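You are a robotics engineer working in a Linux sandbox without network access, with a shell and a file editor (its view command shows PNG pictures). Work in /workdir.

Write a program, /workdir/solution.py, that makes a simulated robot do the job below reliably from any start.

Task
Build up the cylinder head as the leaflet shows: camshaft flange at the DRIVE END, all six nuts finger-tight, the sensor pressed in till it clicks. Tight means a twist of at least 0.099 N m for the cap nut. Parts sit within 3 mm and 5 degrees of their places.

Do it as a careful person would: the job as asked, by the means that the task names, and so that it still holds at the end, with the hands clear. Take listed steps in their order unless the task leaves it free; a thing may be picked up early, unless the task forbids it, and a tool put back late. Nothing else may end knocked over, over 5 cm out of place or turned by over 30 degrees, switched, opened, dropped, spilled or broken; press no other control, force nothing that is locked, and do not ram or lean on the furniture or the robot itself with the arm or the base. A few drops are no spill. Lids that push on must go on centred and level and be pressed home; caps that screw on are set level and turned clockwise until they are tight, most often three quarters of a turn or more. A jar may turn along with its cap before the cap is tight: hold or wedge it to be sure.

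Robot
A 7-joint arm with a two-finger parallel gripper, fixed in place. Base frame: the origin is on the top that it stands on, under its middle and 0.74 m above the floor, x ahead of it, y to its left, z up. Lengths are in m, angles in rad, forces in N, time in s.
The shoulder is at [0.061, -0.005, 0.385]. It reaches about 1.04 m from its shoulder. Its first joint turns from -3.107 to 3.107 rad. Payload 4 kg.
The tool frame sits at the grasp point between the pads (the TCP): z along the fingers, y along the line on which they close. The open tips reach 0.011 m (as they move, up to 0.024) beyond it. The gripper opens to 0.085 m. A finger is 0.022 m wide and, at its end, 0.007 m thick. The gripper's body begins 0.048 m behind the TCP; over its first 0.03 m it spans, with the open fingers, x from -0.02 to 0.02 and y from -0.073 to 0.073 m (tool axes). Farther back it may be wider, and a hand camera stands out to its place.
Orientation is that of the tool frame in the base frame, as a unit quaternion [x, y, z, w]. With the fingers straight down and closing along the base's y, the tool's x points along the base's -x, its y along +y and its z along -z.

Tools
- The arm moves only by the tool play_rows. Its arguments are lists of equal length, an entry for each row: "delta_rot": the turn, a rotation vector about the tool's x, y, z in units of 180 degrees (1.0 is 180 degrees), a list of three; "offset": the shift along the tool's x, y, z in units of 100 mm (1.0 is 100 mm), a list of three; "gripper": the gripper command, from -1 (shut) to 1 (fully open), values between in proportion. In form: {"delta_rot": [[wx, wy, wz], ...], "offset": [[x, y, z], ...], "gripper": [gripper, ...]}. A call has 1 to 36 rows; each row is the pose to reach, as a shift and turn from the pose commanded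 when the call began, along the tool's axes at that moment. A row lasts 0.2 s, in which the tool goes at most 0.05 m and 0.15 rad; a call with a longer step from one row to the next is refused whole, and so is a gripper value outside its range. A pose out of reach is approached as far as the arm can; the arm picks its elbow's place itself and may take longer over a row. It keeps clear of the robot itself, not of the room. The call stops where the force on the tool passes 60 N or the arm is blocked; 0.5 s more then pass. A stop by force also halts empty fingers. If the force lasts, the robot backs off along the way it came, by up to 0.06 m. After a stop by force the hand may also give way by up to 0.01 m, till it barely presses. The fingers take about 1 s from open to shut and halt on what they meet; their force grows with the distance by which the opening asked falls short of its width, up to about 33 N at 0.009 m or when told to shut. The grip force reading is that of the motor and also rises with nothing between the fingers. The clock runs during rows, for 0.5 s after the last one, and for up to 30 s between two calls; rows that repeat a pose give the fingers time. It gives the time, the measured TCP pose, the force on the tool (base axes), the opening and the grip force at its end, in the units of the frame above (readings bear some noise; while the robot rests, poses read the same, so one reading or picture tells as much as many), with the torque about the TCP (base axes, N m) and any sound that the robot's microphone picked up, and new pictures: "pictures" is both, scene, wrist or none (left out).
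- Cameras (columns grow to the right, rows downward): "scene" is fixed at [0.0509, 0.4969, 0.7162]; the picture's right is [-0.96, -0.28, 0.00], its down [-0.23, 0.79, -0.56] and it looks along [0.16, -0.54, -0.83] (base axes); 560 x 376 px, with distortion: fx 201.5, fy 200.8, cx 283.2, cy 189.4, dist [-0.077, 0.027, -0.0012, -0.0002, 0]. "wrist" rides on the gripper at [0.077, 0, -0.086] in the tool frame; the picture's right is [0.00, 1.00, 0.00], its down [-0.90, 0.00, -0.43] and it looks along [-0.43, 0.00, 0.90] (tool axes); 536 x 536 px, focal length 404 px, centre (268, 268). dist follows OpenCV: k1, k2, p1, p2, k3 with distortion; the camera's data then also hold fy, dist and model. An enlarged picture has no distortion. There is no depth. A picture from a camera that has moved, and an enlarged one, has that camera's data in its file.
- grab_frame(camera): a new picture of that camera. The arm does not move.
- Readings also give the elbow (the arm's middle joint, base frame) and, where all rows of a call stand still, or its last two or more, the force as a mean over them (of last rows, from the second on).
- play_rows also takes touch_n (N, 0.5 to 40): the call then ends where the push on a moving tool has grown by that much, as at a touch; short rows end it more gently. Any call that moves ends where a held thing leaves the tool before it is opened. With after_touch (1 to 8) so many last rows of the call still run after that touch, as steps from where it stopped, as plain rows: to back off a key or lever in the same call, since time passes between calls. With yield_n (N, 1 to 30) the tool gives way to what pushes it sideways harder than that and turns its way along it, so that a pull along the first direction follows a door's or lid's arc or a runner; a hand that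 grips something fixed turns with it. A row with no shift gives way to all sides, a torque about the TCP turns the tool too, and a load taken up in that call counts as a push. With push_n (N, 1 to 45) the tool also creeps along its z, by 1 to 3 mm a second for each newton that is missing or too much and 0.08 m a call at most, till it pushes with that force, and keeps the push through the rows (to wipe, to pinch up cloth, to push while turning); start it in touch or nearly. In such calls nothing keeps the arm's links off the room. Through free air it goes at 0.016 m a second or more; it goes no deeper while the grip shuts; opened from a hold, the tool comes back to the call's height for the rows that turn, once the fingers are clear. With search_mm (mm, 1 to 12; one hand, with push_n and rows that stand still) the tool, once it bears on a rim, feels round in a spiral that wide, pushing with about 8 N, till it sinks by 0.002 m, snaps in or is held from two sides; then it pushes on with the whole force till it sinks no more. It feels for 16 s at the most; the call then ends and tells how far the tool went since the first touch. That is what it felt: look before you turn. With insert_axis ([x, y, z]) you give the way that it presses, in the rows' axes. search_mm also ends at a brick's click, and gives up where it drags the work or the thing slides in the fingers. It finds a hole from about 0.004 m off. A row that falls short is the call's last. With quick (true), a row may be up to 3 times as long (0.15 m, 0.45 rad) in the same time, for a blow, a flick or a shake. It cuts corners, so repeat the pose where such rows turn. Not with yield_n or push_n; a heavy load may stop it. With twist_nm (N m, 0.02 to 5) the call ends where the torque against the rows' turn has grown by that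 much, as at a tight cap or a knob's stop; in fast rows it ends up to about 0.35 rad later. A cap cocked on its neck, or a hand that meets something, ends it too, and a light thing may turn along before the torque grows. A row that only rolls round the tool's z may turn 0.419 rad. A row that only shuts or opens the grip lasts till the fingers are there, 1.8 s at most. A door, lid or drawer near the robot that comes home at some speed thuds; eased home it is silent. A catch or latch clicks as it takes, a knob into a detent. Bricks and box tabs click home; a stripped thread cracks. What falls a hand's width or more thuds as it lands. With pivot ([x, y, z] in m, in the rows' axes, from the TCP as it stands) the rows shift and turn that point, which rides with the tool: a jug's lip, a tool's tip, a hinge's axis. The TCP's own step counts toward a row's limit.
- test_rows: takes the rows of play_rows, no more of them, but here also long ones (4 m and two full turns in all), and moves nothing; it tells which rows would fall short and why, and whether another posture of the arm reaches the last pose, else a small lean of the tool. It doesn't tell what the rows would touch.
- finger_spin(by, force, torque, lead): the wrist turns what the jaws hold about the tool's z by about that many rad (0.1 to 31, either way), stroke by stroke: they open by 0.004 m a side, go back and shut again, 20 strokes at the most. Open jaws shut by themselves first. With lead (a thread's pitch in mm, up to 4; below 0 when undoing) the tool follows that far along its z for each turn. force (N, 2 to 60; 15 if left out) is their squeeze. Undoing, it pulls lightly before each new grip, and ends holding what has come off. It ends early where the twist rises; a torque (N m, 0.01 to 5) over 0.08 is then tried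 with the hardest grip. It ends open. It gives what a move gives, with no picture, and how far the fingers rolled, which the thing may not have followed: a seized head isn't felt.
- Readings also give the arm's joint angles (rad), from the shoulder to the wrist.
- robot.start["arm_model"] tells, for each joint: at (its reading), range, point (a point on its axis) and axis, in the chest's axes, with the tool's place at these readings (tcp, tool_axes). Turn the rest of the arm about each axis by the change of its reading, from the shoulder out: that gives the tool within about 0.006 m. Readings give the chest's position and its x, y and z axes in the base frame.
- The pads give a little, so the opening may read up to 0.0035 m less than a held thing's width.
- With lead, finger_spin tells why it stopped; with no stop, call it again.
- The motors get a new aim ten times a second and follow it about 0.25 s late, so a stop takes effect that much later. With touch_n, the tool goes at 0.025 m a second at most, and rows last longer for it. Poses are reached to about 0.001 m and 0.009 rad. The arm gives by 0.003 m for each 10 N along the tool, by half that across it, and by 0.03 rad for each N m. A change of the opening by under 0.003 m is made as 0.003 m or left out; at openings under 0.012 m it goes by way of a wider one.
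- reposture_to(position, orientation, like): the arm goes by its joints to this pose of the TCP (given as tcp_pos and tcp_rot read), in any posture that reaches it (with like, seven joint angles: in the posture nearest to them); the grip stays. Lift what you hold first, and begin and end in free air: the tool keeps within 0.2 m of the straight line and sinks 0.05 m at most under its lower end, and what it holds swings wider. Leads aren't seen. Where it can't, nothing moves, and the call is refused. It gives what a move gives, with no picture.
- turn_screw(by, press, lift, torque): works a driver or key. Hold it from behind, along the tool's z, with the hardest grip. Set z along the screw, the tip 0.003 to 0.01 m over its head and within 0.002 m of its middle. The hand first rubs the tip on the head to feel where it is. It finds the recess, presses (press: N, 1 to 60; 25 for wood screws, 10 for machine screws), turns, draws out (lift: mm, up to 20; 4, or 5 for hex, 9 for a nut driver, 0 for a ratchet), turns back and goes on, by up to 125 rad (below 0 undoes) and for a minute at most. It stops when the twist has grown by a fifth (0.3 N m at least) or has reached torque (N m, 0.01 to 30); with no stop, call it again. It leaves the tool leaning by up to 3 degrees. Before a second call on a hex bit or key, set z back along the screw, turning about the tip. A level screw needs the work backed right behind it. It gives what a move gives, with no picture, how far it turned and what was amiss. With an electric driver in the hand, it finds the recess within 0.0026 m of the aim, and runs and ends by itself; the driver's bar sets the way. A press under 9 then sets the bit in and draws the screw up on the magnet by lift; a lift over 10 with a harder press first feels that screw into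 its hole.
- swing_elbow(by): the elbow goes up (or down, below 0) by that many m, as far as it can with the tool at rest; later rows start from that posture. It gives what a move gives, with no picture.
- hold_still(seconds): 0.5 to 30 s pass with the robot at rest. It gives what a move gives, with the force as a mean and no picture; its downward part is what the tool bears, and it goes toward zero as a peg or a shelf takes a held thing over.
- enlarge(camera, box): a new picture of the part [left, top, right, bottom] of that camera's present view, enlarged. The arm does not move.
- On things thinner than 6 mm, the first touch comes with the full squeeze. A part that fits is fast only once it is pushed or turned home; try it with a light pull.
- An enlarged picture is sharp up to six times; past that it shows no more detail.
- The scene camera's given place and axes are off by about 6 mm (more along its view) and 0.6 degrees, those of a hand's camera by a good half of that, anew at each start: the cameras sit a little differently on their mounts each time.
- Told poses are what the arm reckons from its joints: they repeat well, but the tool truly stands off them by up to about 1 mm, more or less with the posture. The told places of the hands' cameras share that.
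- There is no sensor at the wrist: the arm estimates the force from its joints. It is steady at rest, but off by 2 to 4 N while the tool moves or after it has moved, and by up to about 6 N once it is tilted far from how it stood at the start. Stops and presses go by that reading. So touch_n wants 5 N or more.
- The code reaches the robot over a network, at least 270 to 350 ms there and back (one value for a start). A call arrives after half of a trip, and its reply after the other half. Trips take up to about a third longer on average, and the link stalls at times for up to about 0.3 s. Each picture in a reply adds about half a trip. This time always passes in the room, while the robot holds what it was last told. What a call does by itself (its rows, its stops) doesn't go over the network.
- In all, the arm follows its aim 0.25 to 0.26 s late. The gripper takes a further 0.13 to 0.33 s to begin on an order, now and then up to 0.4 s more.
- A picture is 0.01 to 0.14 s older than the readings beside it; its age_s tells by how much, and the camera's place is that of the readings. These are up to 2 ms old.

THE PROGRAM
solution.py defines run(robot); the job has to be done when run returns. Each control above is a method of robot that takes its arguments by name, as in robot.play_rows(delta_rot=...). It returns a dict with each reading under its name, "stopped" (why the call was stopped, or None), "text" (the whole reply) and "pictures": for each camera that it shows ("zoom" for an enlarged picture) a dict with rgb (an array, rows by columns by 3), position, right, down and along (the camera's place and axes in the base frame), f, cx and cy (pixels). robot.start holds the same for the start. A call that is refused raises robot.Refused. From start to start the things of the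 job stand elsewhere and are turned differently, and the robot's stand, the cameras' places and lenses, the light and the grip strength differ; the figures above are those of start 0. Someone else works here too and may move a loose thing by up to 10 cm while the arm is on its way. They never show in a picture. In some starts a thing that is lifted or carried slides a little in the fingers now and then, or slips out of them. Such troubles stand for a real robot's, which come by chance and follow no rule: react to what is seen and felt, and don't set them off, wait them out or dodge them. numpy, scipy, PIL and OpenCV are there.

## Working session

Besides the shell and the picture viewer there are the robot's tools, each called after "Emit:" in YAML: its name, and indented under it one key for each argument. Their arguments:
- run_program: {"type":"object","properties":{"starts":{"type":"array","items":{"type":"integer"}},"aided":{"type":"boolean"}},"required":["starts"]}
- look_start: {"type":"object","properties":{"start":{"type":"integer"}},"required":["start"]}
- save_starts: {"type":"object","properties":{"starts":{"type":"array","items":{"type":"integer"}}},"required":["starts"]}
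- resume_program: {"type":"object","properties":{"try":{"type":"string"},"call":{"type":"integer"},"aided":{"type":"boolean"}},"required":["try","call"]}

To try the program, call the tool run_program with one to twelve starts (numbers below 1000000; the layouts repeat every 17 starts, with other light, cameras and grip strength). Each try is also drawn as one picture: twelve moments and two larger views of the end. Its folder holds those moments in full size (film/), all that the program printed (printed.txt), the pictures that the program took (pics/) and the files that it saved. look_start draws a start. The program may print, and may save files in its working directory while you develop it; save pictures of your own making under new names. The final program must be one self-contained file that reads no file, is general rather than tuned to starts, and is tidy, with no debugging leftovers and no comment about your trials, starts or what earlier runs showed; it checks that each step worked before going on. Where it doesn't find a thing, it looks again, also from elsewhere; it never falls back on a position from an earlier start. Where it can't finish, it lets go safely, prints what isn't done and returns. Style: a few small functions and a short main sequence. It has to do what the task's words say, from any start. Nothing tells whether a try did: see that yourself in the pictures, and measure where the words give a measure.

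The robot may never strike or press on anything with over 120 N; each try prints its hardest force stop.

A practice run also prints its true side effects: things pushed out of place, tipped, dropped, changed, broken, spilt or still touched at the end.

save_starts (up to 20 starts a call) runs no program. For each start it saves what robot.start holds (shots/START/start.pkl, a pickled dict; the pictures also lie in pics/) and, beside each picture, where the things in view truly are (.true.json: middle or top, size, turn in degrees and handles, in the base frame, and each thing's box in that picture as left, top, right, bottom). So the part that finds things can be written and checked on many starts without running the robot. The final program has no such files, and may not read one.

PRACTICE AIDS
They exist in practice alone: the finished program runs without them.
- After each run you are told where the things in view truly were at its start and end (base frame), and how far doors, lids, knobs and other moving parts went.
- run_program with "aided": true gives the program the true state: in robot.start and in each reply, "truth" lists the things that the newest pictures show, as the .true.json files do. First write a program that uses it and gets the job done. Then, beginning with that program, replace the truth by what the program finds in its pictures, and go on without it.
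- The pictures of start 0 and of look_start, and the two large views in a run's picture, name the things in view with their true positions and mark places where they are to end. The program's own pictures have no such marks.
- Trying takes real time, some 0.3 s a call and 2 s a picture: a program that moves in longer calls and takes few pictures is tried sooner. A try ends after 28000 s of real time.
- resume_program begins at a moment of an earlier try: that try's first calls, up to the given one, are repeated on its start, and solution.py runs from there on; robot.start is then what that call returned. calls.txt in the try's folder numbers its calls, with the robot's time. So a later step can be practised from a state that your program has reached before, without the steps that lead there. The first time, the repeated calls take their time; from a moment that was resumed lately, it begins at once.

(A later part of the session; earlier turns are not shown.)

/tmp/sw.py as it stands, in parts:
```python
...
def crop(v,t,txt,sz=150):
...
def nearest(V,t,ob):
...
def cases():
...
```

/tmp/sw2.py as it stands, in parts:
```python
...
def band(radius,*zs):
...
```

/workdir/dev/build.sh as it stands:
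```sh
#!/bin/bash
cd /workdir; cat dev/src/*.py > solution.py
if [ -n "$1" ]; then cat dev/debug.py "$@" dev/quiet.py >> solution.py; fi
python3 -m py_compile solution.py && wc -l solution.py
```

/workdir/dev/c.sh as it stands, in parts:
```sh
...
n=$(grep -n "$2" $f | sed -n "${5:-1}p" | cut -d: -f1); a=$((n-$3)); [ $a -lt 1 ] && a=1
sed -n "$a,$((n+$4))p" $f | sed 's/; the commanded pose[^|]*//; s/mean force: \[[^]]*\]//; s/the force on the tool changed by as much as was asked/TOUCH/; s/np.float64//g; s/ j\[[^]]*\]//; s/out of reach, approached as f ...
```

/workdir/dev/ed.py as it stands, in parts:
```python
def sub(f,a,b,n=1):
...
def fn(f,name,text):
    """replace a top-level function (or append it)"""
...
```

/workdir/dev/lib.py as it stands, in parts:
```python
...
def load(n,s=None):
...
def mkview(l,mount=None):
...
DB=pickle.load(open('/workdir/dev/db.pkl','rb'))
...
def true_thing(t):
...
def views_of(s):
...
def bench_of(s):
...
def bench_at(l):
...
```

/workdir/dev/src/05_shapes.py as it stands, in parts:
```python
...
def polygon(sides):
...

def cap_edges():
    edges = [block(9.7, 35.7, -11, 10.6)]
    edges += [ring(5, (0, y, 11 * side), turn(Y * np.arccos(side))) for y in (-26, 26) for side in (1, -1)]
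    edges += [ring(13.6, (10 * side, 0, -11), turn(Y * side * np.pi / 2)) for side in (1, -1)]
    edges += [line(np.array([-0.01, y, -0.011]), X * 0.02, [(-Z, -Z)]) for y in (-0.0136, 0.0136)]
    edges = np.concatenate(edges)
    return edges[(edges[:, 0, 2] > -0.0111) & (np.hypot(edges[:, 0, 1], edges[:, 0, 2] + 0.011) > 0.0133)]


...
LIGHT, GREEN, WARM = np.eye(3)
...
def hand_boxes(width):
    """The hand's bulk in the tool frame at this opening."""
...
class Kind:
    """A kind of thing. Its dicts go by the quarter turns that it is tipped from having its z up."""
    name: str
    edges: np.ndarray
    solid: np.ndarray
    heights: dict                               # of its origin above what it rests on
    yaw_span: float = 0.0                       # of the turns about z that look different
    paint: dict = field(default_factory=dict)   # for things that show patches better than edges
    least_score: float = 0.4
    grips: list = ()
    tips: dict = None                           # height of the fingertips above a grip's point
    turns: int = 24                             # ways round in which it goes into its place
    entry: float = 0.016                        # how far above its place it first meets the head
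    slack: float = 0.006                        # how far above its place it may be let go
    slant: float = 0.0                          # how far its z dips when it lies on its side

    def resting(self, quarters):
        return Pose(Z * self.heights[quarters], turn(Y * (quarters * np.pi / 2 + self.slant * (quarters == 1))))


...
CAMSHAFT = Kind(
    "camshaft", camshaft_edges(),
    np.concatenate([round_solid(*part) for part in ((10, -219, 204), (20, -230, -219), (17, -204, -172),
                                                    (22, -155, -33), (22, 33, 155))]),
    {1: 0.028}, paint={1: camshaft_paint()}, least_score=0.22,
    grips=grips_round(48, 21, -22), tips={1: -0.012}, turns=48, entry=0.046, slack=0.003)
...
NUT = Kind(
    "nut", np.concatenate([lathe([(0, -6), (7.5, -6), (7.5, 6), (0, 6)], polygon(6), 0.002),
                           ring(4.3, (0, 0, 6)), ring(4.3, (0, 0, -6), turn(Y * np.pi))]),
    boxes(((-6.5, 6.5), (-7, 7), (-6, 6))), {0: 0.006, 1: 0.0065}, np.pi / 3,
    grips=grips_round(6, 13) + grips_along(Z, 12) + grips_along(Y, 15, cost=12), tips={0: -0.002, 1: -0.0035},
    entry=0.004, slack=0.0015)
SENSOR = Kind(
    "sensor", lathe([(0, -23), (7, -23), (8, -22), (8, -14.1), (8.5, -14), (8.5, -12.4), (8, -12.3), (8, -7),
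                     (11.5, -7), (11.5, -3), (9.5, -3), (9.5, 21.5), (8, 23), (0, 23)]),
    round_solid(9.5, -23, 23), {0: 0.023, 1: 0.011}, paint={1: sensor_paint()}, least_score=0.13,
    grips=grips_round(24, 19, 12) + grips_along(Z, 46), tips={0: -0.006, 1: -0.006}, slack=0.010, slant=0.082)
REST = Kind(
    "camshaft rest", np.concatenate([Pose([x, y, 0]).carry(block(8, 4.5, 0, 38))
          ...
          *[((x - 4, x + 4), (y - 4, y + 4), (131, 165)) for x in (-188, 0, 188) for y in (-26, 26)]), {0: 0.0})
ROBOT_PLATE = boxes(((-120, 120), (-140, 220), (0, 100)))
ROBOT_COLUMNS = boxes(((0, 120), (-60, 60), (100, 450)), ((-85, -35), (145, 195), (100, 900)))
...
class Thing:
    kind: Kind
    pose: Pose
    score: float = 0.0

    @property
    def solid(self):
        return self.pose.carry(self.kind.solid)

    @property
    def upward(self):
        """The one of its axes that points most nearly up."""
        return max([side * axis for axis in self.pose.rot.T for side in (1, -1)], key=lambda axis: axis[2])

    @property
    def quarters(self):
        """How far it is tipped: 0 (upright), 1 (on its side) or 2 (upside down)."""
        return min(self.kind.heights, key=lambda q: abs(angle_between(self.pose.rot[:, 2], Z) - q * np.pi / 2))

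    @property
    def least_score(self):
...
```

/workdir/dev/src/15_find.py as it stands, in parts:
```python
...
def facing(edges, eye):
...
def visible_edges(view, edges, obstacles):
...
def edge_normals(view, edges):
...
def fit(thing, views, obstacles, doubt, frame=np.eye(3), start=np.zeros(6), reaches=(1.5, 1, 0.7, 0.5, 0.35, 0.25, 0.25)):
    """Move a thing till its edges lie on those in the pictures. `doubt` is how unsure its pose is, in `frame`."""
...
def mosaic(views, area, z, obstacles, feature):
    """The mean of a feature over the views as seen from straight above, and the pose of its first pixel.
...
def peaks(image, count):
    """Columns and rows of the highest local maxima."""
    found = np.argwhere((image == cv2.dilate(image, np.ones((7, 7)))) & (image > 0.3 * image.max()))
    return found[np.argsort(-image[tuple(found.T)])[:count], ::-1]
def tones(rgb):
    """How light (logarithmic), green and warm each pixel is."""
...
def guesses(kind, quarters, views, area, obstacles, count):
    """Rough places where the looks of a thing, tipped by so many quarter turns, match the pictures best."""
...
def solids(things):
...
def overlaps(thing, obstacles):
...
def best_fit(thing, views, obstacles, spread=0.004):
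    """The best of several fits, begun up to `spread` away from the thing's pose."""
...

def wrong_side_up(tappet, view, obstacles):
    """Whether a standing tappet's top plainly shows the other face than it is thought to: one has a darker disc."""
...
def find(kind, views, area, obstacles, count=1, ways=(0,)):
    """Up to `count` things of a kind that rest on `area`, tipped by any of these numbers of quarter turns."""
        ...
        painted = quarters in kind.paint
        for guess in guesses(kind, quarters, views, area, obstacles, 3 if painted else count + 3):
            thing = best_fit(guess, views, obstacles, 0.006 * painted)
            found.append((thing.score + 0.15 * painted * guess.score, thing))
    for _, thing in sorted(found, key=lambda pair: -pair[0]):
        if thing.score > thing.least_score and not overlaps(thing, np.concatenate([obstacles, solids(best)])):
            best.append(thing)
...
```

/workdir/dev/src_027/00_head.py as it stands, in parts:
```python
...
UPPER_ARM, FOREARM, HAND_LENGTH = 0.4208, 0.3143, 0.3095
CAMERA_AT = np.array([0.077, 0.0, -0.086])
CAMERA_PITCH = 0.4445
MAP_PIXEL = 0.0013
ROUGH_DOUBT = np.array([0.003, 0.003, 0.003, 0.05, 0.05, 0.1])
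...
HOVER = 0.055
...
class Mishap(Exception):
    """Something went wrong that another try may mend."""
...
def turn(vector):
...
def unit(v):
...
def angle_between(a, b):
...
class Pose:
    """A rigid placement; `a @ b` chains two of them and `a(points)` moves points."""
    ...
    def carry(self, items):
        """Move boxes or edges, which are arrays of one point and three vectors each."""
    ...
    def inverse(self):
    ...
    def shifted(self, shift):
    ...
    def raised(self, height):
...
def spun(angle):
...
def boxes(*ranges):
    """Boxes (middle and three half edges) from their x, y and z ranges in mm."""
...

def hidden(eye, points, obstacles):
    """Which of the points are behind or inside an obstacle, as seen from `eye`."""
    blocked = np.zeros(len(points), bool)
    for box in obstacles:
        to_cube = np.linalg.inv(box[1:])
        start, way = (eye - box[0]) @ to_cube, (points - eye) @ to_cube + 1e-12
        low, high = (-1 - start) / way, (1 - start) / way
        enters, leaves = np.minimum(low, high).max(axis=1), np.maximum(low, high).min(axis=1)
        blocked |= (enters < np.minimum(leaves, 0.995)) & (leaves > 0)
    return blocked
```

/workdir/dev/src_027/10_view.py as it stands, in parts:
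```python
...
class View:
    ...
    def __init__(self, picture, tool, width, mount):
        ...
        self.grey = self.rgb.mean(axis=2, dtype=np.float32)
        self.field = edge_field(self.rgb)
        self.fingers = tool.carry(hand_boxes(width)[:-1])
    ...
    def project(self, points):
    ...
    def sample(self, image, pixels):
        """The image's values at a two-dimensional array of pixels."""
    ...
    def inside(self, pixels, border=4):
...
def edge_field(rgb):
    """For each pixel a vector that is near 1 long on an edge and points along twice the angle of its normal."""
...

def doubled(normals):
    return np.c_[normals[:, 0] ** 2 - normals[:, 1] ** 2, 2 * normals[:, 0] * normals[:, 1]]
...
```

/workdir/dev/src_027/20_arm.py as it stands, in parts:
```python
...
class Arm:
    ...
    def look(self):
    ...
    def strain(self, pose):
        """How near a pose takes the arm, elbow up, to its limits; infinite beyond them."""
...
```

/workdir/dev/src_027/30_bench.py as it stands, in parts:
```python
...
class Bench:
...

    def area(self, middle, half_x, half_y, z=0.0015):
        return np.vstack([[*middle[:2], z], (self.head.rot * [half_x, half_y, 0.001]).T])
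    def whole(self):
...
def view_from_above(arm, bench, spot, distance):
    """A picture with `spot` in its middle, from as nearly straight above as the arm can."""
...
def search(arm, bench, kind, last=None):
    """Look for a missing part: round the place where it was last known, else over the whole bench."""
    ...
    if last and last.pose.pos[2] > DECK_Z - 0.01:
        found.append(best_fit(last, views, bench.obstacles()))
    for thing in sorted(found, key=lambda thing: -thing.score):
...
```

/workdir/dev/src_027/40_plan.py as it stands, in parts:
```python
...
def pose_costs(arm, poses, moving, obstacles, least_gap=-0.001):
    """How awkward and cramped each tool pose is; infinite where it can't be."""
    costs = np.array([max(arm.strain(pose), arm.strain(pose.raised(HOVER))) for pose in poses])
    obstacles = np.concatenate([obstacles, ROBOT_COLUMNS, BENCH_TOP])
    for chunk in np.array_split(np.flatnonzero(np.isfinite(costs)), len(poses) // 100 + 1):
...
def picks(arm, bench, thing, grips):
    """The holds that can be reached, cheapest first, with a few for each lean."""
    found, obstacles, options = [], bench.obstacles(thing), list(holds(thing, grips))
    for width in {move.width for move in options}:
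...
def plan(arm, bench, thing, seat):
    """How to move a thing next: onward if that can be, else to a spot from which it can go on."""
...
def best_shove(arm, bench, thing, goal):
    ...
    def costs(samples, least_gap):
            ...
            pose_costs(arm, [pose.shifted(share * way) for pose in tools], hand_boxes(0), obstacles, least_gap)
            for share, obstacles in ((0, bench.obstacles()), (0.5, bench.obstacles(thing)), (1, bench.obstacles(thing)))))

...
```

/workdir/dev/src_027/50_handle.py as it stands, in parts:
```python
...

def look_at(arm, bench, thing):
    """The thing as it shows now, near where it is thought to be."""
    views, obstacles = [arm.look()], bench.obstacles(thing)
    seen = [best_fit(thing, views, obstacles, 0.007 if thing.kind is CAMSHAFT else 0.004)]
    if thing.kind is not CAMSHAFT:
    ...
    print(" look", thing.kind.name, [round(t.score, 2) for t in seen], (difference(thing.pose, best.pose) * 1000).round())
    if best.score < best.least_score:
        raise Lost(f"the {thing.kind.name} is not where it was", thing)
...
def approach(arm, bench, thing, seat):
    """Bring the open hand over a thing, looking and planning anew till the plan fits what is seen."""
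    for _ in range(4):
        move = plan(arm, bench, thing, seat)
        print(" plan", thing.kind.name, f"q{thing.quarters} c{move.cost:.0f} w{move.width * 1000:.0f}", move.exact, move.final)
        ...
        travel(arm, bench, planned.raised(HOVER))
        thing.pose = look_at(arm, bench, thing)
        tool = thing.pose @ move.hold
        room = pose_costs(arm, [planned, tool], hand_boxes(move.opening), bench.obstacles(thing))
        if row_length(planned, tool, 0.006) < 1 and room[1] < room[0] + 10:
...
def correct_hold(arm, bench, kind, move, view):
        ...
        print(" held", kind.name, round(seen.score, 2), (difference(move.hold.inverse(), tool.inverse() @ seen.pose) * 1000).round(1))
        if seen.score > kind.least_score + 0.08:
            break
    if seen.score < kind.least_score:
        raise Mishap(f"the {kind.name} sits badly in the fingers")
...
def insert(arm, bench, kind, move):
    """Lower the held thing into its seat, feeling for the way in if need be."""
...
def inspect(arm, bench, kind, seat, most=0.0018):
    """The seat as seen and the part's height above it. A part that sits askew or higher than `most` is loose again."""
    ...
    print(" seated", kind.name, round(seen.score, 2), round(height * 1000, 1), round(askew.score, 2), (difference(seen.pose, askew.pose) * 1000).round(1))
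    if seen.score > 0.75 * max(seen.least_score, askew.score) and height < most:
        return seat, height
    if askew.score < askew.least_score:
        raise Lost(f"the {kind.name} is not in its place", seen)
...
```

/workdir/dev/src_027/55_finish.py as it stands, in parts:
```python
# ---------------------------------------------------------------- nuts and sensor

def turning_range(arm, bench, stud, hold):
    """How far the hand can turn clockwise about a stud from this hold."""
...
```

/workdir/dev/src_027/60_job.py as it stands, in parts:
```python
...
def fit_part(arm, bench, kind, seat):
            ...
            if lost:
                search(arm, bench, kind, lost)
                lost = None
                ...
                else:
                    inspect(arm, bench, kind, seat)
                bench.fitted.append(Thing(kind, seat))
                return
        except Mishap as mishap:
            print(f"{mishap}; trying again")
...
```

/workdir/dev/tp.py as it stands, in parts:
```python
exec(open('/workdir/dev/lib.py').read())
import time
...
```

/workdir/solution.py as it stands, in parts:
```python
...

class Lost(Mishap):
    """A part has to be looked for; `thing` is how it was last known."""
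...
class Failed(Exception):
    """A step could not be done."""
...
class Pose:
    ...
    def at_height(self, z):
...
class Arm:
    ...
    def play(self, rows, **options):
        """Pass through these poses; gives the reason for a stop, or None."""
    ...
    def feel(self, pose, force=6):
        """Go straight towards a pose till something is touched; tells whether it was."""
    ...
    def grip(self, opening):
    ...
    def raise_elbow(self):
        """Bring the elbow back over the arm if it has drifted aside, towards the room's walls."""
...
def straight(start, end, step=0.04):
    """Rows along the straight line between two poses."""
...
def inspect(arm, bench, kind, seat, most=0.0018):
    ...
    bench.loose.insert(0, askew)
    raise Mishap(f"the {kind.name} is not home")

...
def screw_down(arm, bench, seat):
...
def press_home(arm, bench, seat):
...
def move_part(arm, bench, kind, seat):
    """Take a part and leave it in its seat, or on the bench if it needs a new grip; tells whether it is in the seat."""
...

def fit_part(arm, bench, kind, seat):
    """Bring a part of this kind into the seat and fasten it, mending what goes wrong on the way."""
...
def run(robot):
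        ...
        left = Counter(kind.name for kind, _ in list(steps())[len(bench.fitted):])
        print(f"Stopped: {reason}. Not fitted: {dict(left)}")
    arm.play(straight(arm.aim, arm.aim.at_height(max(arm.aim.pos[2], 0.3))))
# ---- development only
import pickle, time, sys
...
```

```bash
cd /workdir; export OMP_NUM_THREADS=1 OPENBLAS_NUM_THREADS=1; cat > /tmp/e.py <<'E'
exec(open('/workdir/dev/ed.py').read())
fn('00','hidden','''
def hidden(eye, points, obstacles):
    """Which of the points are behind or inside an obstacle, as seen from `eye`."""
    blocked, middle = np.zeros(len(points), bool), points.sum(axis=0) / max(len(points), 1)
    aside = np.linalg.norm(np.cross(obstacles[:, 0] - eye, unit(middle - eye)), axis=1)
    spread = np.linalg.norm(points - middle, axis=1).max(initial=0)
    for box in obstacles[aside < spread + np.linalg.norm(obstacles[:, 1:], axis=(1, 2))]:
        to_cube = np.linalg.inv(box[1:])
        start, way = (eye - box[0]) @ to_cube, (points - eye) @ to_cube + 1e-12
        low, high = (-1 - start) / way, (1 - start) / way
        enters, leaves = np.minimum(low, high).max(axis=1), np.maximum(low, high).min(axis=1)
        blocked |= (enters < np.minimum(leaves, 0.995)) & (leaves > 0)
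    return blocked
''')
sub('05','def cap_edges():','''def band(radius, *heights):
    """Samples of a cylinder's wall, in the form of edges."""
    return np.array([[np.r_[radius * out, z] / 1000, Z, np.r_[out, 0], np.r_[out, 0]] for out in polygon(24) for z in heights])


def cap_edges():''')
sub('05','''    least_score: float = 0.4
''','''    least_score: float = 0.4                    # from which on the pictures bear it out
    least_held: float = 0.4                     # the same between the fingers
''')
sub('05','least_score=0.22,','least_score=0.22, least_held=0.22,')
sub('05','least_score=0.13,','least_score=0.26, least_held=0.14,')
sub('05','''REST = Kind(''','''GREEN_RING, STEEL, BLACK = band(8.5, -13.2), band(8, -21, -19, -17, -10, -8.5), band(9.5, 0, 4, 8, 12, 16, 20)
REST = Kind(''')
sub('05','''        """The one of its axes that points most nearly up."""
        return max([side * axis for axis in self.pose.rot.T for side in (1, -1)], key=lambda axis: axis[2])
''','''        """The direction in it that points up once it has settled on a level top."""
        axis = max([side * axis for axis in self.pose.rot.T for side in (1, -1)], key=lambda axis: axis[2])
        return unit(axis - self.kind.slant * (self.quarters == 1) * self.pose.rot[:, 2])
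''')
sub('05','''    @property
    def least_score(self):
        """The score from which on the pictures bear it out."""
        return self.kind.least_score if self.quarters in self.kind.paint else Kind.least_score
''','''    @property
    def fallen(self):
        return self.quarters == 1 and 0 in self.kind.heights

    @property
    def plausible(self):
        return self.score > self.kind.least_score
''')
sub('10','self.field = edge_field(self.rgb)','self.field, self.tones = edge_field(self.rgb), tones(self.rgb)')
import re
s=open('/workdir/dev/src/15_find.py').read(); m=re.search(r'^def tones.*?(?=^def )',s,re.S|re.M); open('/workdir/dev/src/15_find.py','w').write(s.replace(m.group(0),''))
sub('10','def doubled(',m.group(0)+'def doubled(')
fn('15','swept','''
def likeness(thing, views, obstacles, shifts=np.zeros((1, 3))):
    """For each shift of a thing, how well its edges show; on a sensor also the green ring and the steel beside the black."""
    def mean(marks, tone=None):
        values = [np.zeros((3, len(shifts)))]
        for view in views:
            shown = visible_edges(view, thing.pose.carry(marks), obstacles)
            if len(shown):
                samples = view.sample(view.field if tone is None else view.tones, view.project(shown[:, :1] + shifts))
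                values.append(samples @ tone if tone is not None else
                              np.einsum("nkc,nc->nk", samples, doubled(edge_normals(view, shown))))
        return np.vstack(values).mean(axis=0)

    if thing.kind is not SENSOR:
        return mean(thing.kind.edges)
    outline = mean(SENSOR.edges) + 0.5 * mean(SENSOR.edges[np.abs(SENSOR.edges[:, 1, 2]) > 0.5])
    green, contrast = mean(GREEN_RING, GREEN) - mean(STEEL, GREEN), mean(STEEL, LIGHT) - mean(BLACK, LIGHT)
    return np.cbrt(outline.clip(0) * green.clip(0, 1) * contrast.clip(0, 0.7))


def swept(thing, views, obstacles):
    """The three level turns of a thing, each with a small level shift, that the pictures bear out best."""
    shifts = np.array(list(itertools.product(*[np.arange(-6, 7) * 0.0015] * 2, [0])))
    pivot, found = Pose(thing.pose(-0.013 * Z * (thing.kind is SENSOR))), []
    for yaw in np.arange(48) * np.pi / 24:
        pose = pivot @ spun(yaw) @ pivot.inverse() @ thing.pose
        scores = likeness(Thing(thing.kind, pose), views, obstacles, shifts)
        found.append(Thing(thing.kind, pose.shifted(shifts[scores.argmax()]), scores.max()))
    return sorted(found, key=lambda other: -other.score)[:3]
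''')
sub('15','def wrong_side_up','''def locate(thing, views, obstacles, spread):
    """The thing as the pictures show it near its supposed pose; one that has fallen over may point any way."""
    if not thing.fallen:
        return best_fit(thing, views, obstacles, spread)
    views = [view for view in views if view.inside(view.project(thing.pose.pos))]
    fits = [best_fit(start, views, obstacles, 0) for start in [thing, *swept(thing, views, obstacles)]]
    if thing.kind is SENSOR:
        fits = [replace(sensor, score=likeness(sensor, views, obstacles)[0]) for sensor in fits]
    return max(fits, key=lambda fitted: fitted.score)


def right_way_round(camshaft, views, obstacles):
    """Of a camshaft and the same one end for end, the one whose ends match the pictures better."""
    ends = replace(CAMSHAFT, edges=CAMSHAFT.edges[np.abs(CAMSHAFT.edges[:, 0, 2]) > 0.165])
    both = [best_fit(Thing(CAMSHAFT, camshaft.pose @ Pose(rot=turn(X * angle))), views, obstacles, 0.006) for angle in (0, np.pi)]
    print(" ends", [round(fit(Thing(ends, one.pose), views, obstacles, ROUGH_DOUBT / 10, reaches=(0.7, 0.5)).score, 2) for one in both])
    return max(both, key=lambda one: fit(Thing(ends, one.pose), views, obstacles, ROUGH_DOUBT / 10, reaches=(0.7, 0.5)).score)


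def wrong_side_up''')
sub('15','''            thing = best_fit(guess, views, obstacles, 0.006 * painted)
''','''            thing = right_way_round(guess, views, obstacles) if kind is CAMSHAFT else locate(guess, views, obstacles, 0.006 * painted)
''')
sub('15','thing.score > thing.least_score and','thing.plausible and')
sub('30','thing.score > thing.least_score and','thing.plausible and')
sub('30','found.append(best_fit(last, views, bench.obstacles()))','found.append(locate(last, views, bench.obstacles(), 0.004))')
sub('50','''def look_at(arm, bench, thing):
    """The thing as it shows now, near where it is thought to be."""
    views, obstacles = [arm.look()], bench.obstacles(thing)
    seen = [best_fit(thing, views, obstacles, 0.007 if thing.kind is CAMSHAFT else 0.004)]''','''def look_at(bench, thing, views):
    """The thing's pose in these pictures, near where it is thought to be."""
    obstacles = bench.obstacles(thing)
    seen = [locate(thing, views, obstacles, 0.007 if thing.kind is CAMSHAFT else 0.004)]''')
sub('50','if best.score < best.least_score:','if not best.plausible:')
sub('50','''    for _ in range(4):
        move = plan(''','''    views = view_from_above(arm, bench, thing.pose.pos, 0.28) if thing.fallen else []
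    if views:
        thing.pose = look_at(bench, thing, views)
    for _ in range(4):
        move = plan(''')
sub('50','thing.pose = look_at(arm, bench, thing)','thing.pose = look_at(bench, thing, views + [arm.look()])')
sub('50','kind.least_score + 0.08','kind.least_held + 0.08')
sub('50','seen.score < kind.least_score','seen.score < kind.least_held')
sub('50','max(seen.least_score, askew.score)','max(kind.least_score, askew.score)')
sub('50','if askew.score < askew.least_score:','if not askew.plausible:')
E
python3 /tmp/e.py; grep -n 'least_score' dev/src/*.py | cut -c1-150; cat > /tmp/sw5.py <<'E'
__name__='x'
exec(open('/tmp/sw.py').read())
ims=[]
for name,V,b in cases():
    old=[t for t in b.loose if t.kind is SENSOR][0]; ob=b.obstacles(old); t0=time.time()
    G=guesses(SENSOR,1,V,b.whole(),ob,6); t1=time.time()
    out=[(locate(g,V,ob,0),g) for g in G]
    f,g=max(out,key=lambda x:x[0].score+0.15*x[1].score)
    print(name,f'{f.score:.2f} g{g.score:.2f}','false',[f'{o.score:.2f}/{h.score:.2f}'+'o'*int(overlaps(o,ob)) for o,h in out if np.linalg.norm(o.pose.pos-f.pose.pos)>0.005],f'z{f.pose.pos[2]*1000:.1f} tilt{np.degrees(angle_between(f.pose.rot[:,2],Z)):.0f} {t1-t0:.0f}+{time.time()-t1:.0f}s',flush=True)
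    ims.append(crop(nearest(V,f,ob),f,f'{name} {f.score:.2f}'))
cv2.imwrite('/workdir/dev/a.png',np.vstack([np.hstack(ims[i:i+8]) for i in (0,8,16)]))
E
time python3 /tmp/sw5.py
```

```text
dev/src/05_shapes.py:142:    least_score: float = 0.4                    # from which on the pictures bear it out
dev/src/05_shapes.py:163:    {1: 0.028}, paint={1: camshaft_paint()}, least_score=0.22, least_held=0.22,
dev/src/05_shapes.py:179:    round_solid(9.5, -23, 23), {0: 0.023, 1: 0.011}, paint={1: sensor_paint()}, least_score=0.26, least_held=0.14,
dev/src/05_shapes.py:236:        return self.score > self.kind.least_score
dev/src/50_handle.py:140:    if seen.score > 0.75 * max(kind.least_score, askew.score) and height < most:
0 0.60 g1.69 false ['0.09/0.87o', '0.00/0.78o'] z10.7 tilt95 3+11s
1 0.65 g1.79 false ['0.00/0.89o', '0.00/0.87o', '0.00/0.82o', '0.00/0.81o'] z13.0 tilt100 3+11s
2 0.39 g1.28 false ['0.27/0.90o', '0.18/0.81o', '0.10/0.80o', '0.00/0.78o'] z11.7 tilt95 3+11s
3 0.58 g1.25 false ['0.09/0.85o', '0.13/0.83o', '0.00/0.78o'] z13.5 tilt95 3+8s
4 0.59 g1.48 false ['0.00/0.76o', '0.00/0.74o'] z10.9 tilt95 3+10s
5 0.61 g1.45 false ['0.00/0.84o', '0.22/0.81o', '0.00/0.78o'] z10.8 tilt95 3+13s
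6 0.65 g1.40 false ['0.12/0.77o', '0.00/0.75o', '0.08/0.74o', '0.13/0.71o'] z10.0 tilt95 3+10s
7 0.47 g1.50 false ['0.00/0.77o', '0.00/0.72o', '0.07/0.71o'] z11.6 tilt95 3+11s
8 0.63 g1.22 false ['0.00/0.76o'] z10.0 tilt95 3+9s
9 0.56 g1.60 false ['0.08/0.79o', '0.19/0.78o', '0.20/0.75o', '0.25/0.75o'] z11.8 tilt95 3+8s
10 0.55 g1.32 false ['0.10/1.12', '0.13/1.05'] z13.9 tilt95 3+11s
11 0.58 g1.73 false ['0.11/0.80o', '0.00/0.78o', '0.00/0.76o'] z14.4 tilt95 3+9s
12 0.45 g1.31 false ['0.00/0.73o', '0.00/0.71o', '0.00/0.69o', '0.00/0.69o'] z10.8 tilt95 3+10s
14 0.49 g1.24 false ['0.16/0.74o', '0.11/0.74o'] z13.1 tilt95 3+8s
15 0.58 g1.56 false ['0.00/0.79o', '0.05/0.74o'] z10.7 tilt95 3+10s
16 0.47 g1.35 false ['0.19/0.78o', '0.19/0.75o', '0.00/0.71o'] z10.8 tilt95 3+12s
27_0 0.62 g1.54 false ['0.09/0.79o', '0.09/0.73o'] z10.2 tilt95 3+12s
27_1 0.64 g1.66 false ['0.00/0.82o', '0.00/0.80o', '0.00/0.80o', '0.00/0.76o'] z13.1 tilt102 3+14s
27_2 0.26 g1.06 false ['0.27/0.91o', '0.17/0.83o', '0.26/0.77o', '0.04/0.76o', '0.00/0.74o'] z12.1 tilt95 3+11s
27_3 0.60 g1.30 false ['0.08/0.73o', '0.03/0.69o', '0.11/0.69o'] z13.4 tilt95 3+9s
27_5 0.60 g1.43 false ['0.03/0.73o', '0.05/0.71o', '0.00/0.70o'] z10.7 tilt95 3+16s
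27_7 0.50 g1.45 false ['0.07/0.79o', '0.00/0.75o', '0.14/0.71o'] z11.0 tilt95 3+13s
27_12 0.41 g1.22 false ['0.00/0.69o', '0.11/0.69o', '0.00/0.68o', '0.00/0.67o'] z11.0 tilt95 3+10s
27_16 0.49 g1.32 false ['0.20/0.77o', '0.18/0.74o', '0.00/0.70o'] z11.1 tilt95 3+13s
real	5m37.879s
user	5m37.291s
sys	0m0.456s
```

```bash
cd /workdir; export OMP_NUM_THREADS=1 OPENBLAS_NUM_THREADS=1; cat > /tmp/e.py <<'E'
exec(open('/workdir/dev/ed.py').read())
fn('15','guesses','''
def top_view(kind, quarters, yaw):
    """Groups of marks that all show on a thing from above; a mark is a point and the weights of the features there."""
    if quarters in kind.paint:
        return [np.c_[spun(yaw)(kind.paint[quarters][:, :3]), kind.paint[quarters][:, 3:]]]
    edges = facing(kind.resting(quarters).carry(kind.edges), 5 * Z)
    edges = edges[np.abs(edges[:, 1, 2]) < 0.9]
    lengthwise = np.abs(edges[:, 1, 0]) > np.abs(edges[:, 1, 1])
    groups = [spun(yaw).carry(edges[which]) for which in (lengthwise, ~lengthwise)]
    return [np.c_[group[:, 0], -doubled(unit(group[:, 1, :2])) / len(group)] for group in groups]


def guesses(kind, quarters, views, area, obstacles, count):
    """Rough places where the looks of a thing, tipped by so many quarter turns, match the pictures best."""
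    points = np.vstack(top_view(kind, quarters, 0))[:, :3]
    radius, height = np.linalg.norm(points[:, :2], axis=1).max(), np.median(points[:, 2])
    image, corner = mosaic(views, area, height, obstacles, tones if quarters in kind.paint else edge_field)
    shrink = 1 + int(radius / 0.1)
    pixel, period = MAP_PIXEL * shrink, 2 * np.pi if quarters == 1 else kind.yaw_span
    image, half = cv2.blur(image, (shrink, shrink))[::shrink, ::shrink], int(radius / pixel) + 3
    best, yaws = np.zeros((2, *image.shape[:2]), np.float32)
    image = cv2.copyMakeBorder(image, half, half, half, half, cv2.BORDER_REPLICATE)

    def matched(marks):
        columns, rows = np.round(marks[:, :2] / pixel + half).astype(int).T
        template = np.zeros((2 * half + 1, 2 * half + 1, image.shape[2]), np.float32)
        np.add.at(template, (rows, columns), marks[:, 3:])
        return cv2.matchTemplate(image, cv2.GaussianBlur(template, (0, 0), 0.6), cv2.TM_CCORR).clip(0)

    for yaw in np.linspace(-period / 2, period / 2, int(period * radius / pixel / 2.5) + 1, endpoint=False):
        match = np.prod([matched(marks) for marks in top_view(kind, quarters, yaw)], axis=0)
        yaws[match > best], best = yaw, np.maximum(best, match)
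    return [Thing(kind, corner @ Pose([x * pixel, y * pixel, -height]) @ spun(yaws[y, x]) @ kind.resting(quarters), best[y, x])
            for x, y in peaks(best, count)]
''')
sub('15','(image > 0.3 * image.max())','(image > 0.1 * image.max())')
sub('15','''        for guess in guesses(kind, quarters, views, area, obstacles, 3 if painted else count + 3):
''','''        free = (guess for guess in guesses(kind, quarters, views, area, obstacles, 40) if painted or not overlaps(guess, obstacles))
        for guess in itertools.islice(free, 3 if painted else count + 3):
''')
E
python3 /tmp/e.py; cat > /tmp/nut.py <<'E'
__name__='x'
exec(open('/tmp/sw.py').read())
L=load(27,1); b=bench_at(L[88]); V=[mkview(l) for l in L[88:91]]; ob=b.obstacles(); near=b.head([0.186,-0.099,0]); area=b.area(near,0.18,0.18)
H=lambda t:(b.head.inverse()(t.pose.pos)*1000).round()
for q in (0,1):
    print(q,[(H(g)[:2].tolist(),round(float(g.score),3),int(overlaps(g,ob))) for g in guesses(NUT,q,V,area,ob,8)])
t0=time.time(); print([(H(t),t.quarters,round(t.score,2)) for t in find(NUT,V,area,ob,3,(0,1))],time.time()-t0)
L=load(27,7); b=bench_at(L[79]); V=[mkview(l) for l in L[79:82]]; ob=b.obstacles(); area=b.area(b.head([-0.344,-0.15,0]),0.18,0.18)
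SENSOR.least_score=0.0
print([(H(t),t.quarters,round(t.score,2)) for t in find(SENSOR,V,area,ob,4,(0,1))])
for name,V,b in list(cases())[:16:2]:
    old=[t for t in b.loose if t.kind is SENSOR][0]; ob=b.obstacles(old)
    print(name,[(round(t.score,2),round(np.linalg.norm(t.pose.pos-old.pose.pos),2)) for t in find(SENSOR,V,b.whole(),ob,3,(0,))],flush=True)
E
python3 /tmp/nut.py 2>&1 | sed 's/np.float64//g'
```

```text
0 [([187.0, -100.0], 0.098, 0), ([250.0, 65.0], 0.068, 0), ([275.0, 56.0], 0.058, 0), ([146.0, -89.0], 0.041, 1), ([274.0, 50.0], 0.039, 0), ([270.0, 41.0], 0.031, 0), ([258.0, 51.0], 0.029, 0), ([254.0, -188.0], 0.028, 0)]
1 [([275.0, 51.0], 0.053, 0), ([276.0, 59.0], 0.053, 0), ([149.0, -85.0], 0.042, 1), ([184.0, -101.0], 0.041, 0), ([93.0, -126.0], 0.036, 1), ([52.0, -123.0], 0.033, 1), ([244.0, 40.0], 0.027, 0), ([257.0, -185.0], 0.019, 0)]
[(array([186., -99.,   6.]), 1, (0.61)), (array([276.,  64.,   8.]), 1, (0.42))] 1.1356780529022217
[(array([-345., -147.,   25.]), 0, (0.33)), (array([-197., -252.,   25.]), 0, (0.16))]
0 [((0.18), (0.21)), ((0.17), (0.02)), ((0.15), (0.23))]
2 [((0.18), (0.02)), ((0.11), (0.57)), ((0.1), (0.56))]
4 [((0.19), (0.02))]
6 [((0.21), (0.02)), ((0.1), (0.81))]
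8 [((0.21), (0.02)), ((0.17), (0.71)), ((0.13), (0.25))]
10 [((0.18), (0.02)), ((0.14), (0.81)), ((0.11), (0.8))]
12 [((0.25), (0.73)), ((0.2), (0.02)), ((0.11), (0.68))]
15 [((0.17), (0.02)), ((0.13), (0.24))]
```

```bash
cd /workdir; export OMP_NUM_THREADS=1 OPENBLAS_NUM_THREADS=1; cat > /tmp/e.py <<'E'
exec(open('/workdir/dev/ed.py').read())
sub('00','CAMERA_AT = np.array([0.077, 0.0, -0.086])','CAMERA_AT, CAMERA_NOSE = np.array([[0.077, 0.0, -0.086], [0.096, 0.0, -0.076]])')
sub('05','ROBOT_PLATE =','UNDER_FLANGE = boxes(((-231, -214), (-21, 21), (30, 131)))\nROBOT_PLATE =')
sub('30','''    def area(self''','''    def upright_obstacles(self, *but):
        """The obstacles for a hand that comes from above, with the space under the fitted camshaft's flange."""
        overhangs = [self.head.carry(UNDER_FLANGE) for thing in self.fitted if thing.kind is CAMSHAFT]
        return np.concatenate([self.obstacles(*but), *overhangs])

    def area(self''')
sub('40','found, obstacles, options = [], bench.obstacles(thing),','found, obstacles, options = [], bench.upright_obstacles(thing),')
sub('40','for share, obstacles in ((0, bench.obstacles()), (0.5, bench.obstacles(thing)), (1, bench.obstacles(thing)))))',
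 'for share, obstacles in ((0, bench.upright_obstacles()), (0.5, bench.obstacles(thing)), (1, bench.upright_obstacles(thing)))))')
sub('40','''    costs = np.array([max(arm.strain(pose), arm.strain(pose.raised(HOVER))) for pose in poses])
''','''    costs = np.array([max(arm.strain(pose), arm.strain(pose.raised(HOVER))) if pose(CAMERA_NOSE)[2] > 0.008 else np.inf
                      for pose in poses])
''')
sub('50','hand_boxes(move.opening), bench.obstacles(thing))','hand_boxes(move.opening), bench.upright_obstacles(thing))')
sub('55','''# ---------------------------------------------------------------- nuts and sensor

''','''# ---------------------------------------------------------------- camshaft, nuts and sensor

def check_flange(arm, bench, seat):
    """Make sure that the seated camshaft has its flange at the drive end; if not, it is loose again."""
    views = [view for x in (-0.17, 0.17) for view in view_from_above(arm, bench, seat([0, 0, x]), 0.32)]
    camshaft = right_way_round(Thing(CAMSHAFT, seat), views, bench.obstacles())
    if camshaft.pose.rot[:, 2] @ seat.rot[:, 2] < 0:
        bench.loose.insert(0, camshaft)
        raise Mishap("the camshaft lies end for end")


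''')
sub('60','''                    inspect(arm, bench, kind, seat)
''','''                    inspect(arm, bench, kind, seat)
                if kind is CAMSHAFT:
                    check_flange(arm, bench, seat)
''')
sub('60','search(arm, bench, kind, lost)','search(arm, bench, kind, lost if bench.mishaps % 4 else None)')
E
python3 /tmp/e.py; (python3 dev/t.py 0 1 2 3 4 5 6 7 8 > /tmp/t1.txt 2>&1 & python3 dev/t.py 9 10 11 12 13 14 15 16 > /tmp/t2.txt 2>&1; wait); cat /tmp/t1.txt /tmp/t2.txt | sed 's/np.float64//g'
```

```text
 ends [(0.4), (0.19)]
 ends [(0.12), (0.16)]
 ends [(0.2), (0.16)]
0 [0, 0, 0, 0, 0] ['leaflet', 'sensor stand', 'camshaft rest'] 26s
 ends [(0.32), (0.16)]
 ends [(0.16), (0.14)]
 ends [(0.1), (0.12)]
1 [0, 0, 0, 0, 0] ['leaflet', 'sensor stand', 'camshaft rest'] 29s
 ends [(0.4), (0.22)]
 ends [(0.17), (0.12)]
 ends [(0.13), (0.14)]
2 [0, 0, 0, 0, 0] ['leaflet', 'sensor stand', 'camshaft rest'] 29s
 ends [(0.26), (0.19)]
 ends [(0.18), (0.15)]
 ends [(0.14), (0.17)]
3 [0, 0, 0, 0, 0] ['leaflet', 'sensor stand', 'camshaft rest'] 23s
 ends [(0.28), (0.17)]
 ends [(0.16), (0.15)]
 ends [(0.12), (0.16)]
4 [0, 0, 0, 0, 0] ['leaflet', 'sensor stand', 'camshaft rest'] 29s
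 ends [(0.3), (0.18)]
 ends [(0.17), (0.13)]
 ends [(0.15), (0.18)]
5 [0, 0, 0, 0, 0] ['leaflet', 'sensor stand', 'camshaft rest'] 29s
 ends [(0.24), (0.2)]
 ends [(0.18), (0.16)]
 ends [(0.15), (0.15)]
6 [0, 0, 0, 0, 0] ['leaflet', 'sensor stand', 'camshaft rest'] 27s
 ends [(0.4), (0.2)]
 ends [(0.15), (0.16)]
 ends [(0.15), (0.14)]
7 [0, 0, 0, 0, 0] ['leaflet', 'sensor stand', 'camshaft rest'] 28s
 ends [(0.29), (0.19)]
 ends [(0.15), (0.18)]
 ends [(0.16), (0.15)]
8 [0, 0, 0, 0, 0] ['leaflet', 'sensor stand', 'camshaft rest'] 25s
 ends [(0.38), (0.25)]
 ends [(0.16), (0.13)]
 ends [(0.15), (0.14)]
9 [0, 0, 0, 0, 0] ['leaflet', 'sensor stand', 'camshaft rest'] 28s
 ends [(0.33), (0.24)]
 ends [(0.17), (0.14)]
 ends [(0.17), (0.17)]
10 [0, 0, 0, 0, 0] ['leaflet', 'sensor stand', 'camshaft rest'] 27s
 ends [(0.18), (0.16)]
 ends [(0.18), (0.15)]
 ends [(0.13), (0.17)]
11 [0, 0, 0, 0, 0] ['leaflet', 'sensor stand', 'camshaft rest'] 25s
 ends [(0.23), (0.19)]
 ends [(0.17), (0.13)]
 ends [(0.14), (0.13)]
12 [0, 0, 0, 0, 0] ['leaflet', 'sensor stand', 'camshaft rest'] 28s
 ends [(0.25), (0.2)]
 ends [(0.19), (0.12)]
 ends [(0.16), (0.14)]
13 [0, 0, 0, 0, 0] ['leaflet', 'sensor stand', 'camshaft rest'] 18s
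 ends [(0.2), (0.17)]
 ends [(0.18), (0.14)]
 ends [(0.16), (0.12)]
14 [0, 0, 0, 0, 0] ['leaflet', 'sensor stand', 'camshaft rest'] 24s
 ends [(0.39), (0.2)]
 ends [(0.17), (0.16)]
 ends [(0.13), (0.14)]
15 [0, 0, 0, 0, 0] ['leaflet', 'sensor stand', 'camshaft rest'] 25s
 ends [(0.26), (0.19)]
 ends [(0.14), (0.17)]
 ends [(0.19), (0.15)]
16 [0, 0, 0, 1, 0] ['leaflet', 'sensor stand', 'camshaft rest'] 29s
```

```bash
cd /workdir; export OMP_NUM_THREADS=1 OPENBLAS_NUM_THREADS=1; cat > /tmp/cf.py <<'E'
exec(open('/workdir/dev/lib.py').read())
cv2.setNumThreads(1)
e=CAMSHAFT.edges; K=replace(CAMSHAFT,edges=e[np.abs(e[:,0,2])>0.165])
for s in (1,3,6,11,12,13,14,16):
    V=views_of(s); b=bench_of(s); T=[true_thing(t) for t in DB[s]['T'] if t['name']=='camshaft'][0]
    ob=np.concatenate([solids([t for t in b.fixtures if t.kind is not REST]), ROBOT_PLATE])
    g=guesses(CAMSHAFT,1,V,b.whole(),ob,1)[0]; o=f'{s} g{(T.pose.rot.T@(g.pose.pos-T.pose.pos)*1000).round()} '
    for i in range(3):
        g=best_fit(g,V,ob,0.006); o+=f'| {g.score:.2f} {(T.pose.rot.T@(g.pose.pos-T.pose.pos)*1000).round()} e{fit(Thing(K,g.pose),V,ob,ROUGH_DOUBT/10,reaches=(0.7,0.5)).score:.2f} '
    t=best_fit(T,V,ob,0); print(o,f'true {t.score:.2f} {(T.pose.rot.T@(t.pose.pos-T.pose.pos)*1000).round()}',flush=True)
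E
python3 /tmp/cf.py
```

```text
1 g[5. 9. 1.] | 0.27 [-0.  8.  0.] e0.32 | 0.31 [-1.  2.  0.] e0.26 | 0.33 [-1.  2.  0.] e0.33  true 0.40 [-0.  0.  0.]
3 g[ 5. 10. -0.] | 0.29 [2. 5. 0.] e0.26 | 0.39 [0. 0. 1.] e0.34 | 0.44 [-0.  1.  1.] e0.41  true 0.44 [-0.  1.  1.]
6 g[ 5.  7. -0.] | 0.30 [0. 2. 0.] e0.24 | 0.42 [-0. -1.  0.] e0.39 | 0.42 [-1. -1.  0.] e0.39  true 0.42 [-1. -1.  0.]
11 g[5. 8. 3.] | 0.26 [1. 9. 2.] e0.18 | 0.28 [0. 4. 1.] e0.24 | 0.42 [-0. -0.  2.] e0.40  true 0.42 [-0. -0.  2.]
12 g[5. 8. 2.] | 0.28 [2. 3. 0.] e0.23 | 0.39 [0. 0. 0.] e0.37 | 0.41 [-1.  1.  1.] e0.38  true 0.41 [-1.  1.  1.]
13 g[5. 8. 1.] | 0.27 [ 4.  4. -0.] e0.25 | 0.38 [ 1. -1.  0.] e0.39 | 0.41 [-0. -0.  0.] e0.39  true 0.41 [-0. -0.  0.]
14 g[5. 9. 1.] | 0.25 [1. 9. 0.] e0.20 | 0.28 [-1.  5. -0.] e0.24 | 0.41 [-0.  1.  0.] e0.39  true 0.42 [-0.  1.  0.]
16 g[ 5. 10.  1.] | 0.30 [0. 5. 1.] e0.26 | 0.42 [-0.  0.  1.] e0.40 | 0.42 [-0.  0.  1.] e0.41  true 0.42 [-0.  0.  1.]
```

```bash
cd /workdir; export OMP_NUM_THREADS=1 OPENBLAS_NUM_THREADS=1; cat > /tmp/e.py <<'E'
exec(open('/workdir/dev/ed.py').read())
fn('15','right_way_round','''
def right_way_round(camshaft, views, obstacles):
    """Of a camshaft and the same one end for end, the one whose ends match the pictures better."""
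    for _ in range(3):
        camshaft = best_fit(camshaft, views, obstacles, 0.006)
    both = [camshaft, best_fit(Thing(CAMSHAFT, camshaft.pose @ Pose(rot=turn(X * np.pi))), views, obstacles)]
    ends = replace(CAMSHAFT, edges=CAMSHAFT.edges[np.abs(CAMSHAFT.edges[:, 0, 2]) > 0.165])
    scores = [fit(Thing(ends, one.pose), views, obstacles, ROUGH_DOUBT / 10, reaches=(0.7, 0.5)).score for one in both]
    print(" ends", round(camshaft.score, 2), np.round(scores, 2))
    return both[np.argmax(scores)]
''')
E
python3 /tmp/e.py; (python3 dev/t.py 0 1 2 3 4 5 6 7 8 > /tmp/t1.txt 2>&1 & python3 dev/t.py 9 10 11 12 13 14 15 16 > /tmp/t2.txt 2>&1; wait); cat /tmp/t1.txt /tmp/t2.txt | sed "s/np.float64//g; s/\['leaflet', 'sensor stand', 'camshaft rest'\]//" | paste - - - -;  (python3 dev/tp.py 0 1 2 3 4 5 6 7 8 > /tmp/t1.txt 2>&1 & python3 dev/tp.py 9 10 11 12 13 14 15 16 > /tmp/t2.txt 2>&1; wait); cat /tmp/t1.txt /tmp/t2.txt | sed 's/ tap.* cam/ cam/; s/ bea.* sen/ sen/'
```

```text
 ends 0.43 [0.41 0.22]	 ends 0.27 [0.13 0.15]	 ends 0.32 [0.2  0.16]	0 [0, 0, 0, 0, 0]  31s
 ends 0.33 [0.33 0.19]	 ends 0.3 [0.17 0.14]	 ends 0.27 [0.11 0.14]	1 [0, 0, 0, 0, 0]  34s
 ends 0.41 [0.4  0.23]	 ends 0.3 [0.19 0.12]	 ends 0.32 [0.15 0.17]	2 [0, 0, 0, 0, 0]  34s
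 ends 0.44 [0.41 0.23]	 ends 0.28 [0.19 0.13]	 ends 0.3 [0.13 0.17]	3 [0, 0, 0, 0, 0]  27s
 ends 0.33 [0.32 0.21]	 ends 0.23 [0.14 0.14]	 ends 0.27 [0.12 0.16]	4 [0, 0, 0, 0, 0]  34s
 ends 0.37 [0.38 0.21]	 ends 0.22 [0.17 0.16]	 ends 0.28 [0.14 0.17]	5 [0, 0, 0, 0, 0]  34s
 ends 0.42 [0.39 0.21]	 ends 0.32 [0.18 0.16]	 ends 0.32 [0.13 0.15]	6 [0, 0, 0, 0, 0]  32s
 ends 0.42 [0.4 0.2]	 ends 0.32 [0.14 0.18]	 ends 0.32 [0.17 0.13]	7 [0, 0, 0, 0, 0]  33s
 ends 0.41 [0.37 0.19]	 ends 0.31 [0.13 0.15]	 ends 0.27 [0.16 0.14]	8 [0, 0, 0, 0, 0]  30s
 ends 0.42 [0.38 0.25]	 ends 0.33 [0.18 0.14]	 ends 0.34 [0.14 0.16]	9 [0, 0, 0, 0, 0]  32s
 ends 0.42 [0.38 0.26]	 ends 0.32 [0.17 0.14]	 ends 0.34 [0.17 0.17]	10 [0, 0, 0, 0, 0]  32s
 ends 0.42 [0.4 0.2]	 ends 0.25 [0.2  0.14]	 ends 0.24 [0.13 0.19]	11 [0, 0, 0, 0, 0]  29s
 ends 0.41 [0.38 0.22]	 ends 0.31 [0.18 0.13]	 ends 0.23 [0.14 0.14]	12 [0, 0, 0, 0, 0]  33s
 ends 0.41 [0.39 0.23]	 ends 0.24 [0.19 0.13]	 ends 0.23 [0.15 0.15]	13 [0, 0, 0, 0, 0]  22s
 ends 0.41 [0.39 0.22]	 ends 0.23 [0.18 0.14]	 ends 0.24 [0.16 0.13]	14 [0, 0, 0, 0, 0]  29s
 ends 0.41 [0.39 0.2 ]	 ends 0.25 [0.13 0.17]	 ends 0.31 [0.13 0.14]	15 [0, 0, 0, 0, 0]  31s
 ends 0.42 [0.41 0.22]	 ends 0.33 [0.14 0.17]	 ends 0.31 [0.2  0.16]	16 [0, 0, 0, 1, 0]  35s
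0: cam(0>0 c10) sen(30>30 c41 w48)(45>50 c20 w19)(0>0 c4 w19) 6s
1: cam(30>0 c14) sen(56>61 c31 g6 w19)(47>50 c26 w19)(0>0 c4 w19) 6s
2: cam(22>0 c13) sensor 7s
3: cam(0>0 c10) sen(0>0 c0 w19)(60>35 c33 w19)(0>0 c4 w19) 6s
4: cam(0>0 c10) sen(22>22 c31 w46)(45>50 c20 g4 w19)(0>0 c4 w19) 7s
5: cam(0>0 c10) sen(8>8 c4 g6 w19)(45>50 c16 w19)(0>0 c4 w19) 6s
6: cam(0>0 c10) sen(45>45 c33 g5 w48)(60>35 c17 w19)(0>0 c4 w19) 5s
7: cam(0>0 c10) sen(45>50 c19 g3 w19)(0>0 c4 w19) 5s
8: cam(0>0 c10) sen(60>60 c24 w46)(45>50 c16 w19)(0>0 c4 w19) 5s
9: cam(0>0 c10) sen(30>30 c55 g3 w48)(45>50 c17 w19)(0>0 c4 w19) 6s
10: cam(0>0 c10) sen(47>50 c18 w19)(0>0 c4 w19) 6s
11: cam(0>0 c10) sen(5>5 c8 w46)(45>50 c19 w19)(0>0 c4 w19) 6s
12: cam(15>0 c12) sen(36>36 c27 w0 shove [  0. -55.   0.])(45>50 c16 w19)(0>0 c4 w19) 14s
13: cam(0>0 c10) sen(8>8 c5 w19) 5s
14: cam(0>0 c10) sen(0>0 c1 w19)(45>50 c18 w19)(0>0 c4 w19) 6s
15: cam(15>0 c12) sen(45>45 c42 w50)(47>50 c25 w19)(0>0 c4 w19) 6s
16: cam(0>0 c10) sen(45>45 c42 w48)(45>50 c16 w19)(0>0 c4 w19) 6s
```

```bash
cd /workdir; export OMP_NUM_THREADS=1 OPENBLAS_NUM_THREADS=1; cat > /tmp/e.py <<'E'
exec(open('/workdir/dev/ed.py').read())
sub('15','''    return both[np.argmax(scores)]
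''','''    best = both[np.argmax(scores)]
    return replace(best, score=(best.score + max(scores)) / 2)
''')
sub('00','''class Lost(Mishap):''','''class Loose(Mishap):
    """A part has to be taken again."""


class Lost(Loose):''')
sub('50','raise Mishap(f"the {kind.name} is not home")','raise Loose(f"the {kind.name} is not home")')
sub('55','raise Mishap("the camshaft lies end for end")','raise Loose("the camshaft lies end for end")')
fn('60','fit_part','''
def finish(arm, bench, kind, seat):
    """Fasten a part that has been put into its seat, and see that it is home."""
    if kind is NUT:
        screw_down(arm, bench, seat)
    elif kind is SENSOR:
        press_home(arm, bench, seat)
    else:
        inspect(arm, bench, kind, seat)
    if kind is CAMSHAFT:
        check_flange(arm, bench, seat)
    bench.fitted.append(Thing(kind, seat))


def fit_part(arm, bench, kind, seat):
    """Bring a part of this kind into the seat and fasten it, mending what goes wrong on the way."""
    lost, placed, bench.mishaps = None, False, 0
    for _ in range(20):
        try:
            if lost:
                search(arm, bench, kind, lost if bench.mishaps % 4 else None)
                lost = None
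            if placed:
                view_from_above(arm, bench, seat.pos, 0.25)
            placed = placed or move_part(arm, bench, kind, seat)
            if placed:
                return finish(arm, bench, kind, seat)
        except Mishap as mishap:
            print(f"{mishap}; trying again")
            bench.mishaps += 1
            placed = placed and not isinstance(mishap, Loose)
            lost = mishap.thing if isinstance(mishap, Lost) else lost
            bench.loose = [thing for thing in bench.loose if thing is not lost]
            arm.play(straight(arm.aim, arm.aim.raised(HOVER)))
            arm.raise_elbow()
    raise Failed(f"the {kind.name} would not go into its place")


def withdraw(arm):
    """Set down whatever the fingers still hold, and lift the hand clear."""
    if arm.opening == 0 and arm.width > 0.004:
        arm.feel(arm.aim.at_height(0))
        arm.grip(arm.width + 0.01)
    arm.play(straight(arm.aim, arm.aim.at_height(max(arm.aim.pos[2], 0.3))))
''')
sub('60','''        print(f"Stopped: {reason}. Not fitted: {dict(left)}")
    arm.play(straight(arm.aim, arm.aim.at_height(max(arm.aim.pos[2], 0.3))))''','''        print(f"Stopped: {reason}. Not fitted: {dict(left)}")
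    with suppress(Mishap):
        withdraw(arm)''')
E
python3 /tmp/e.py; dev/build.sh dev/none.py; python3 -m pyflakes solution.py 2>/dev/null | head
```

```text
1701 solution.py
```

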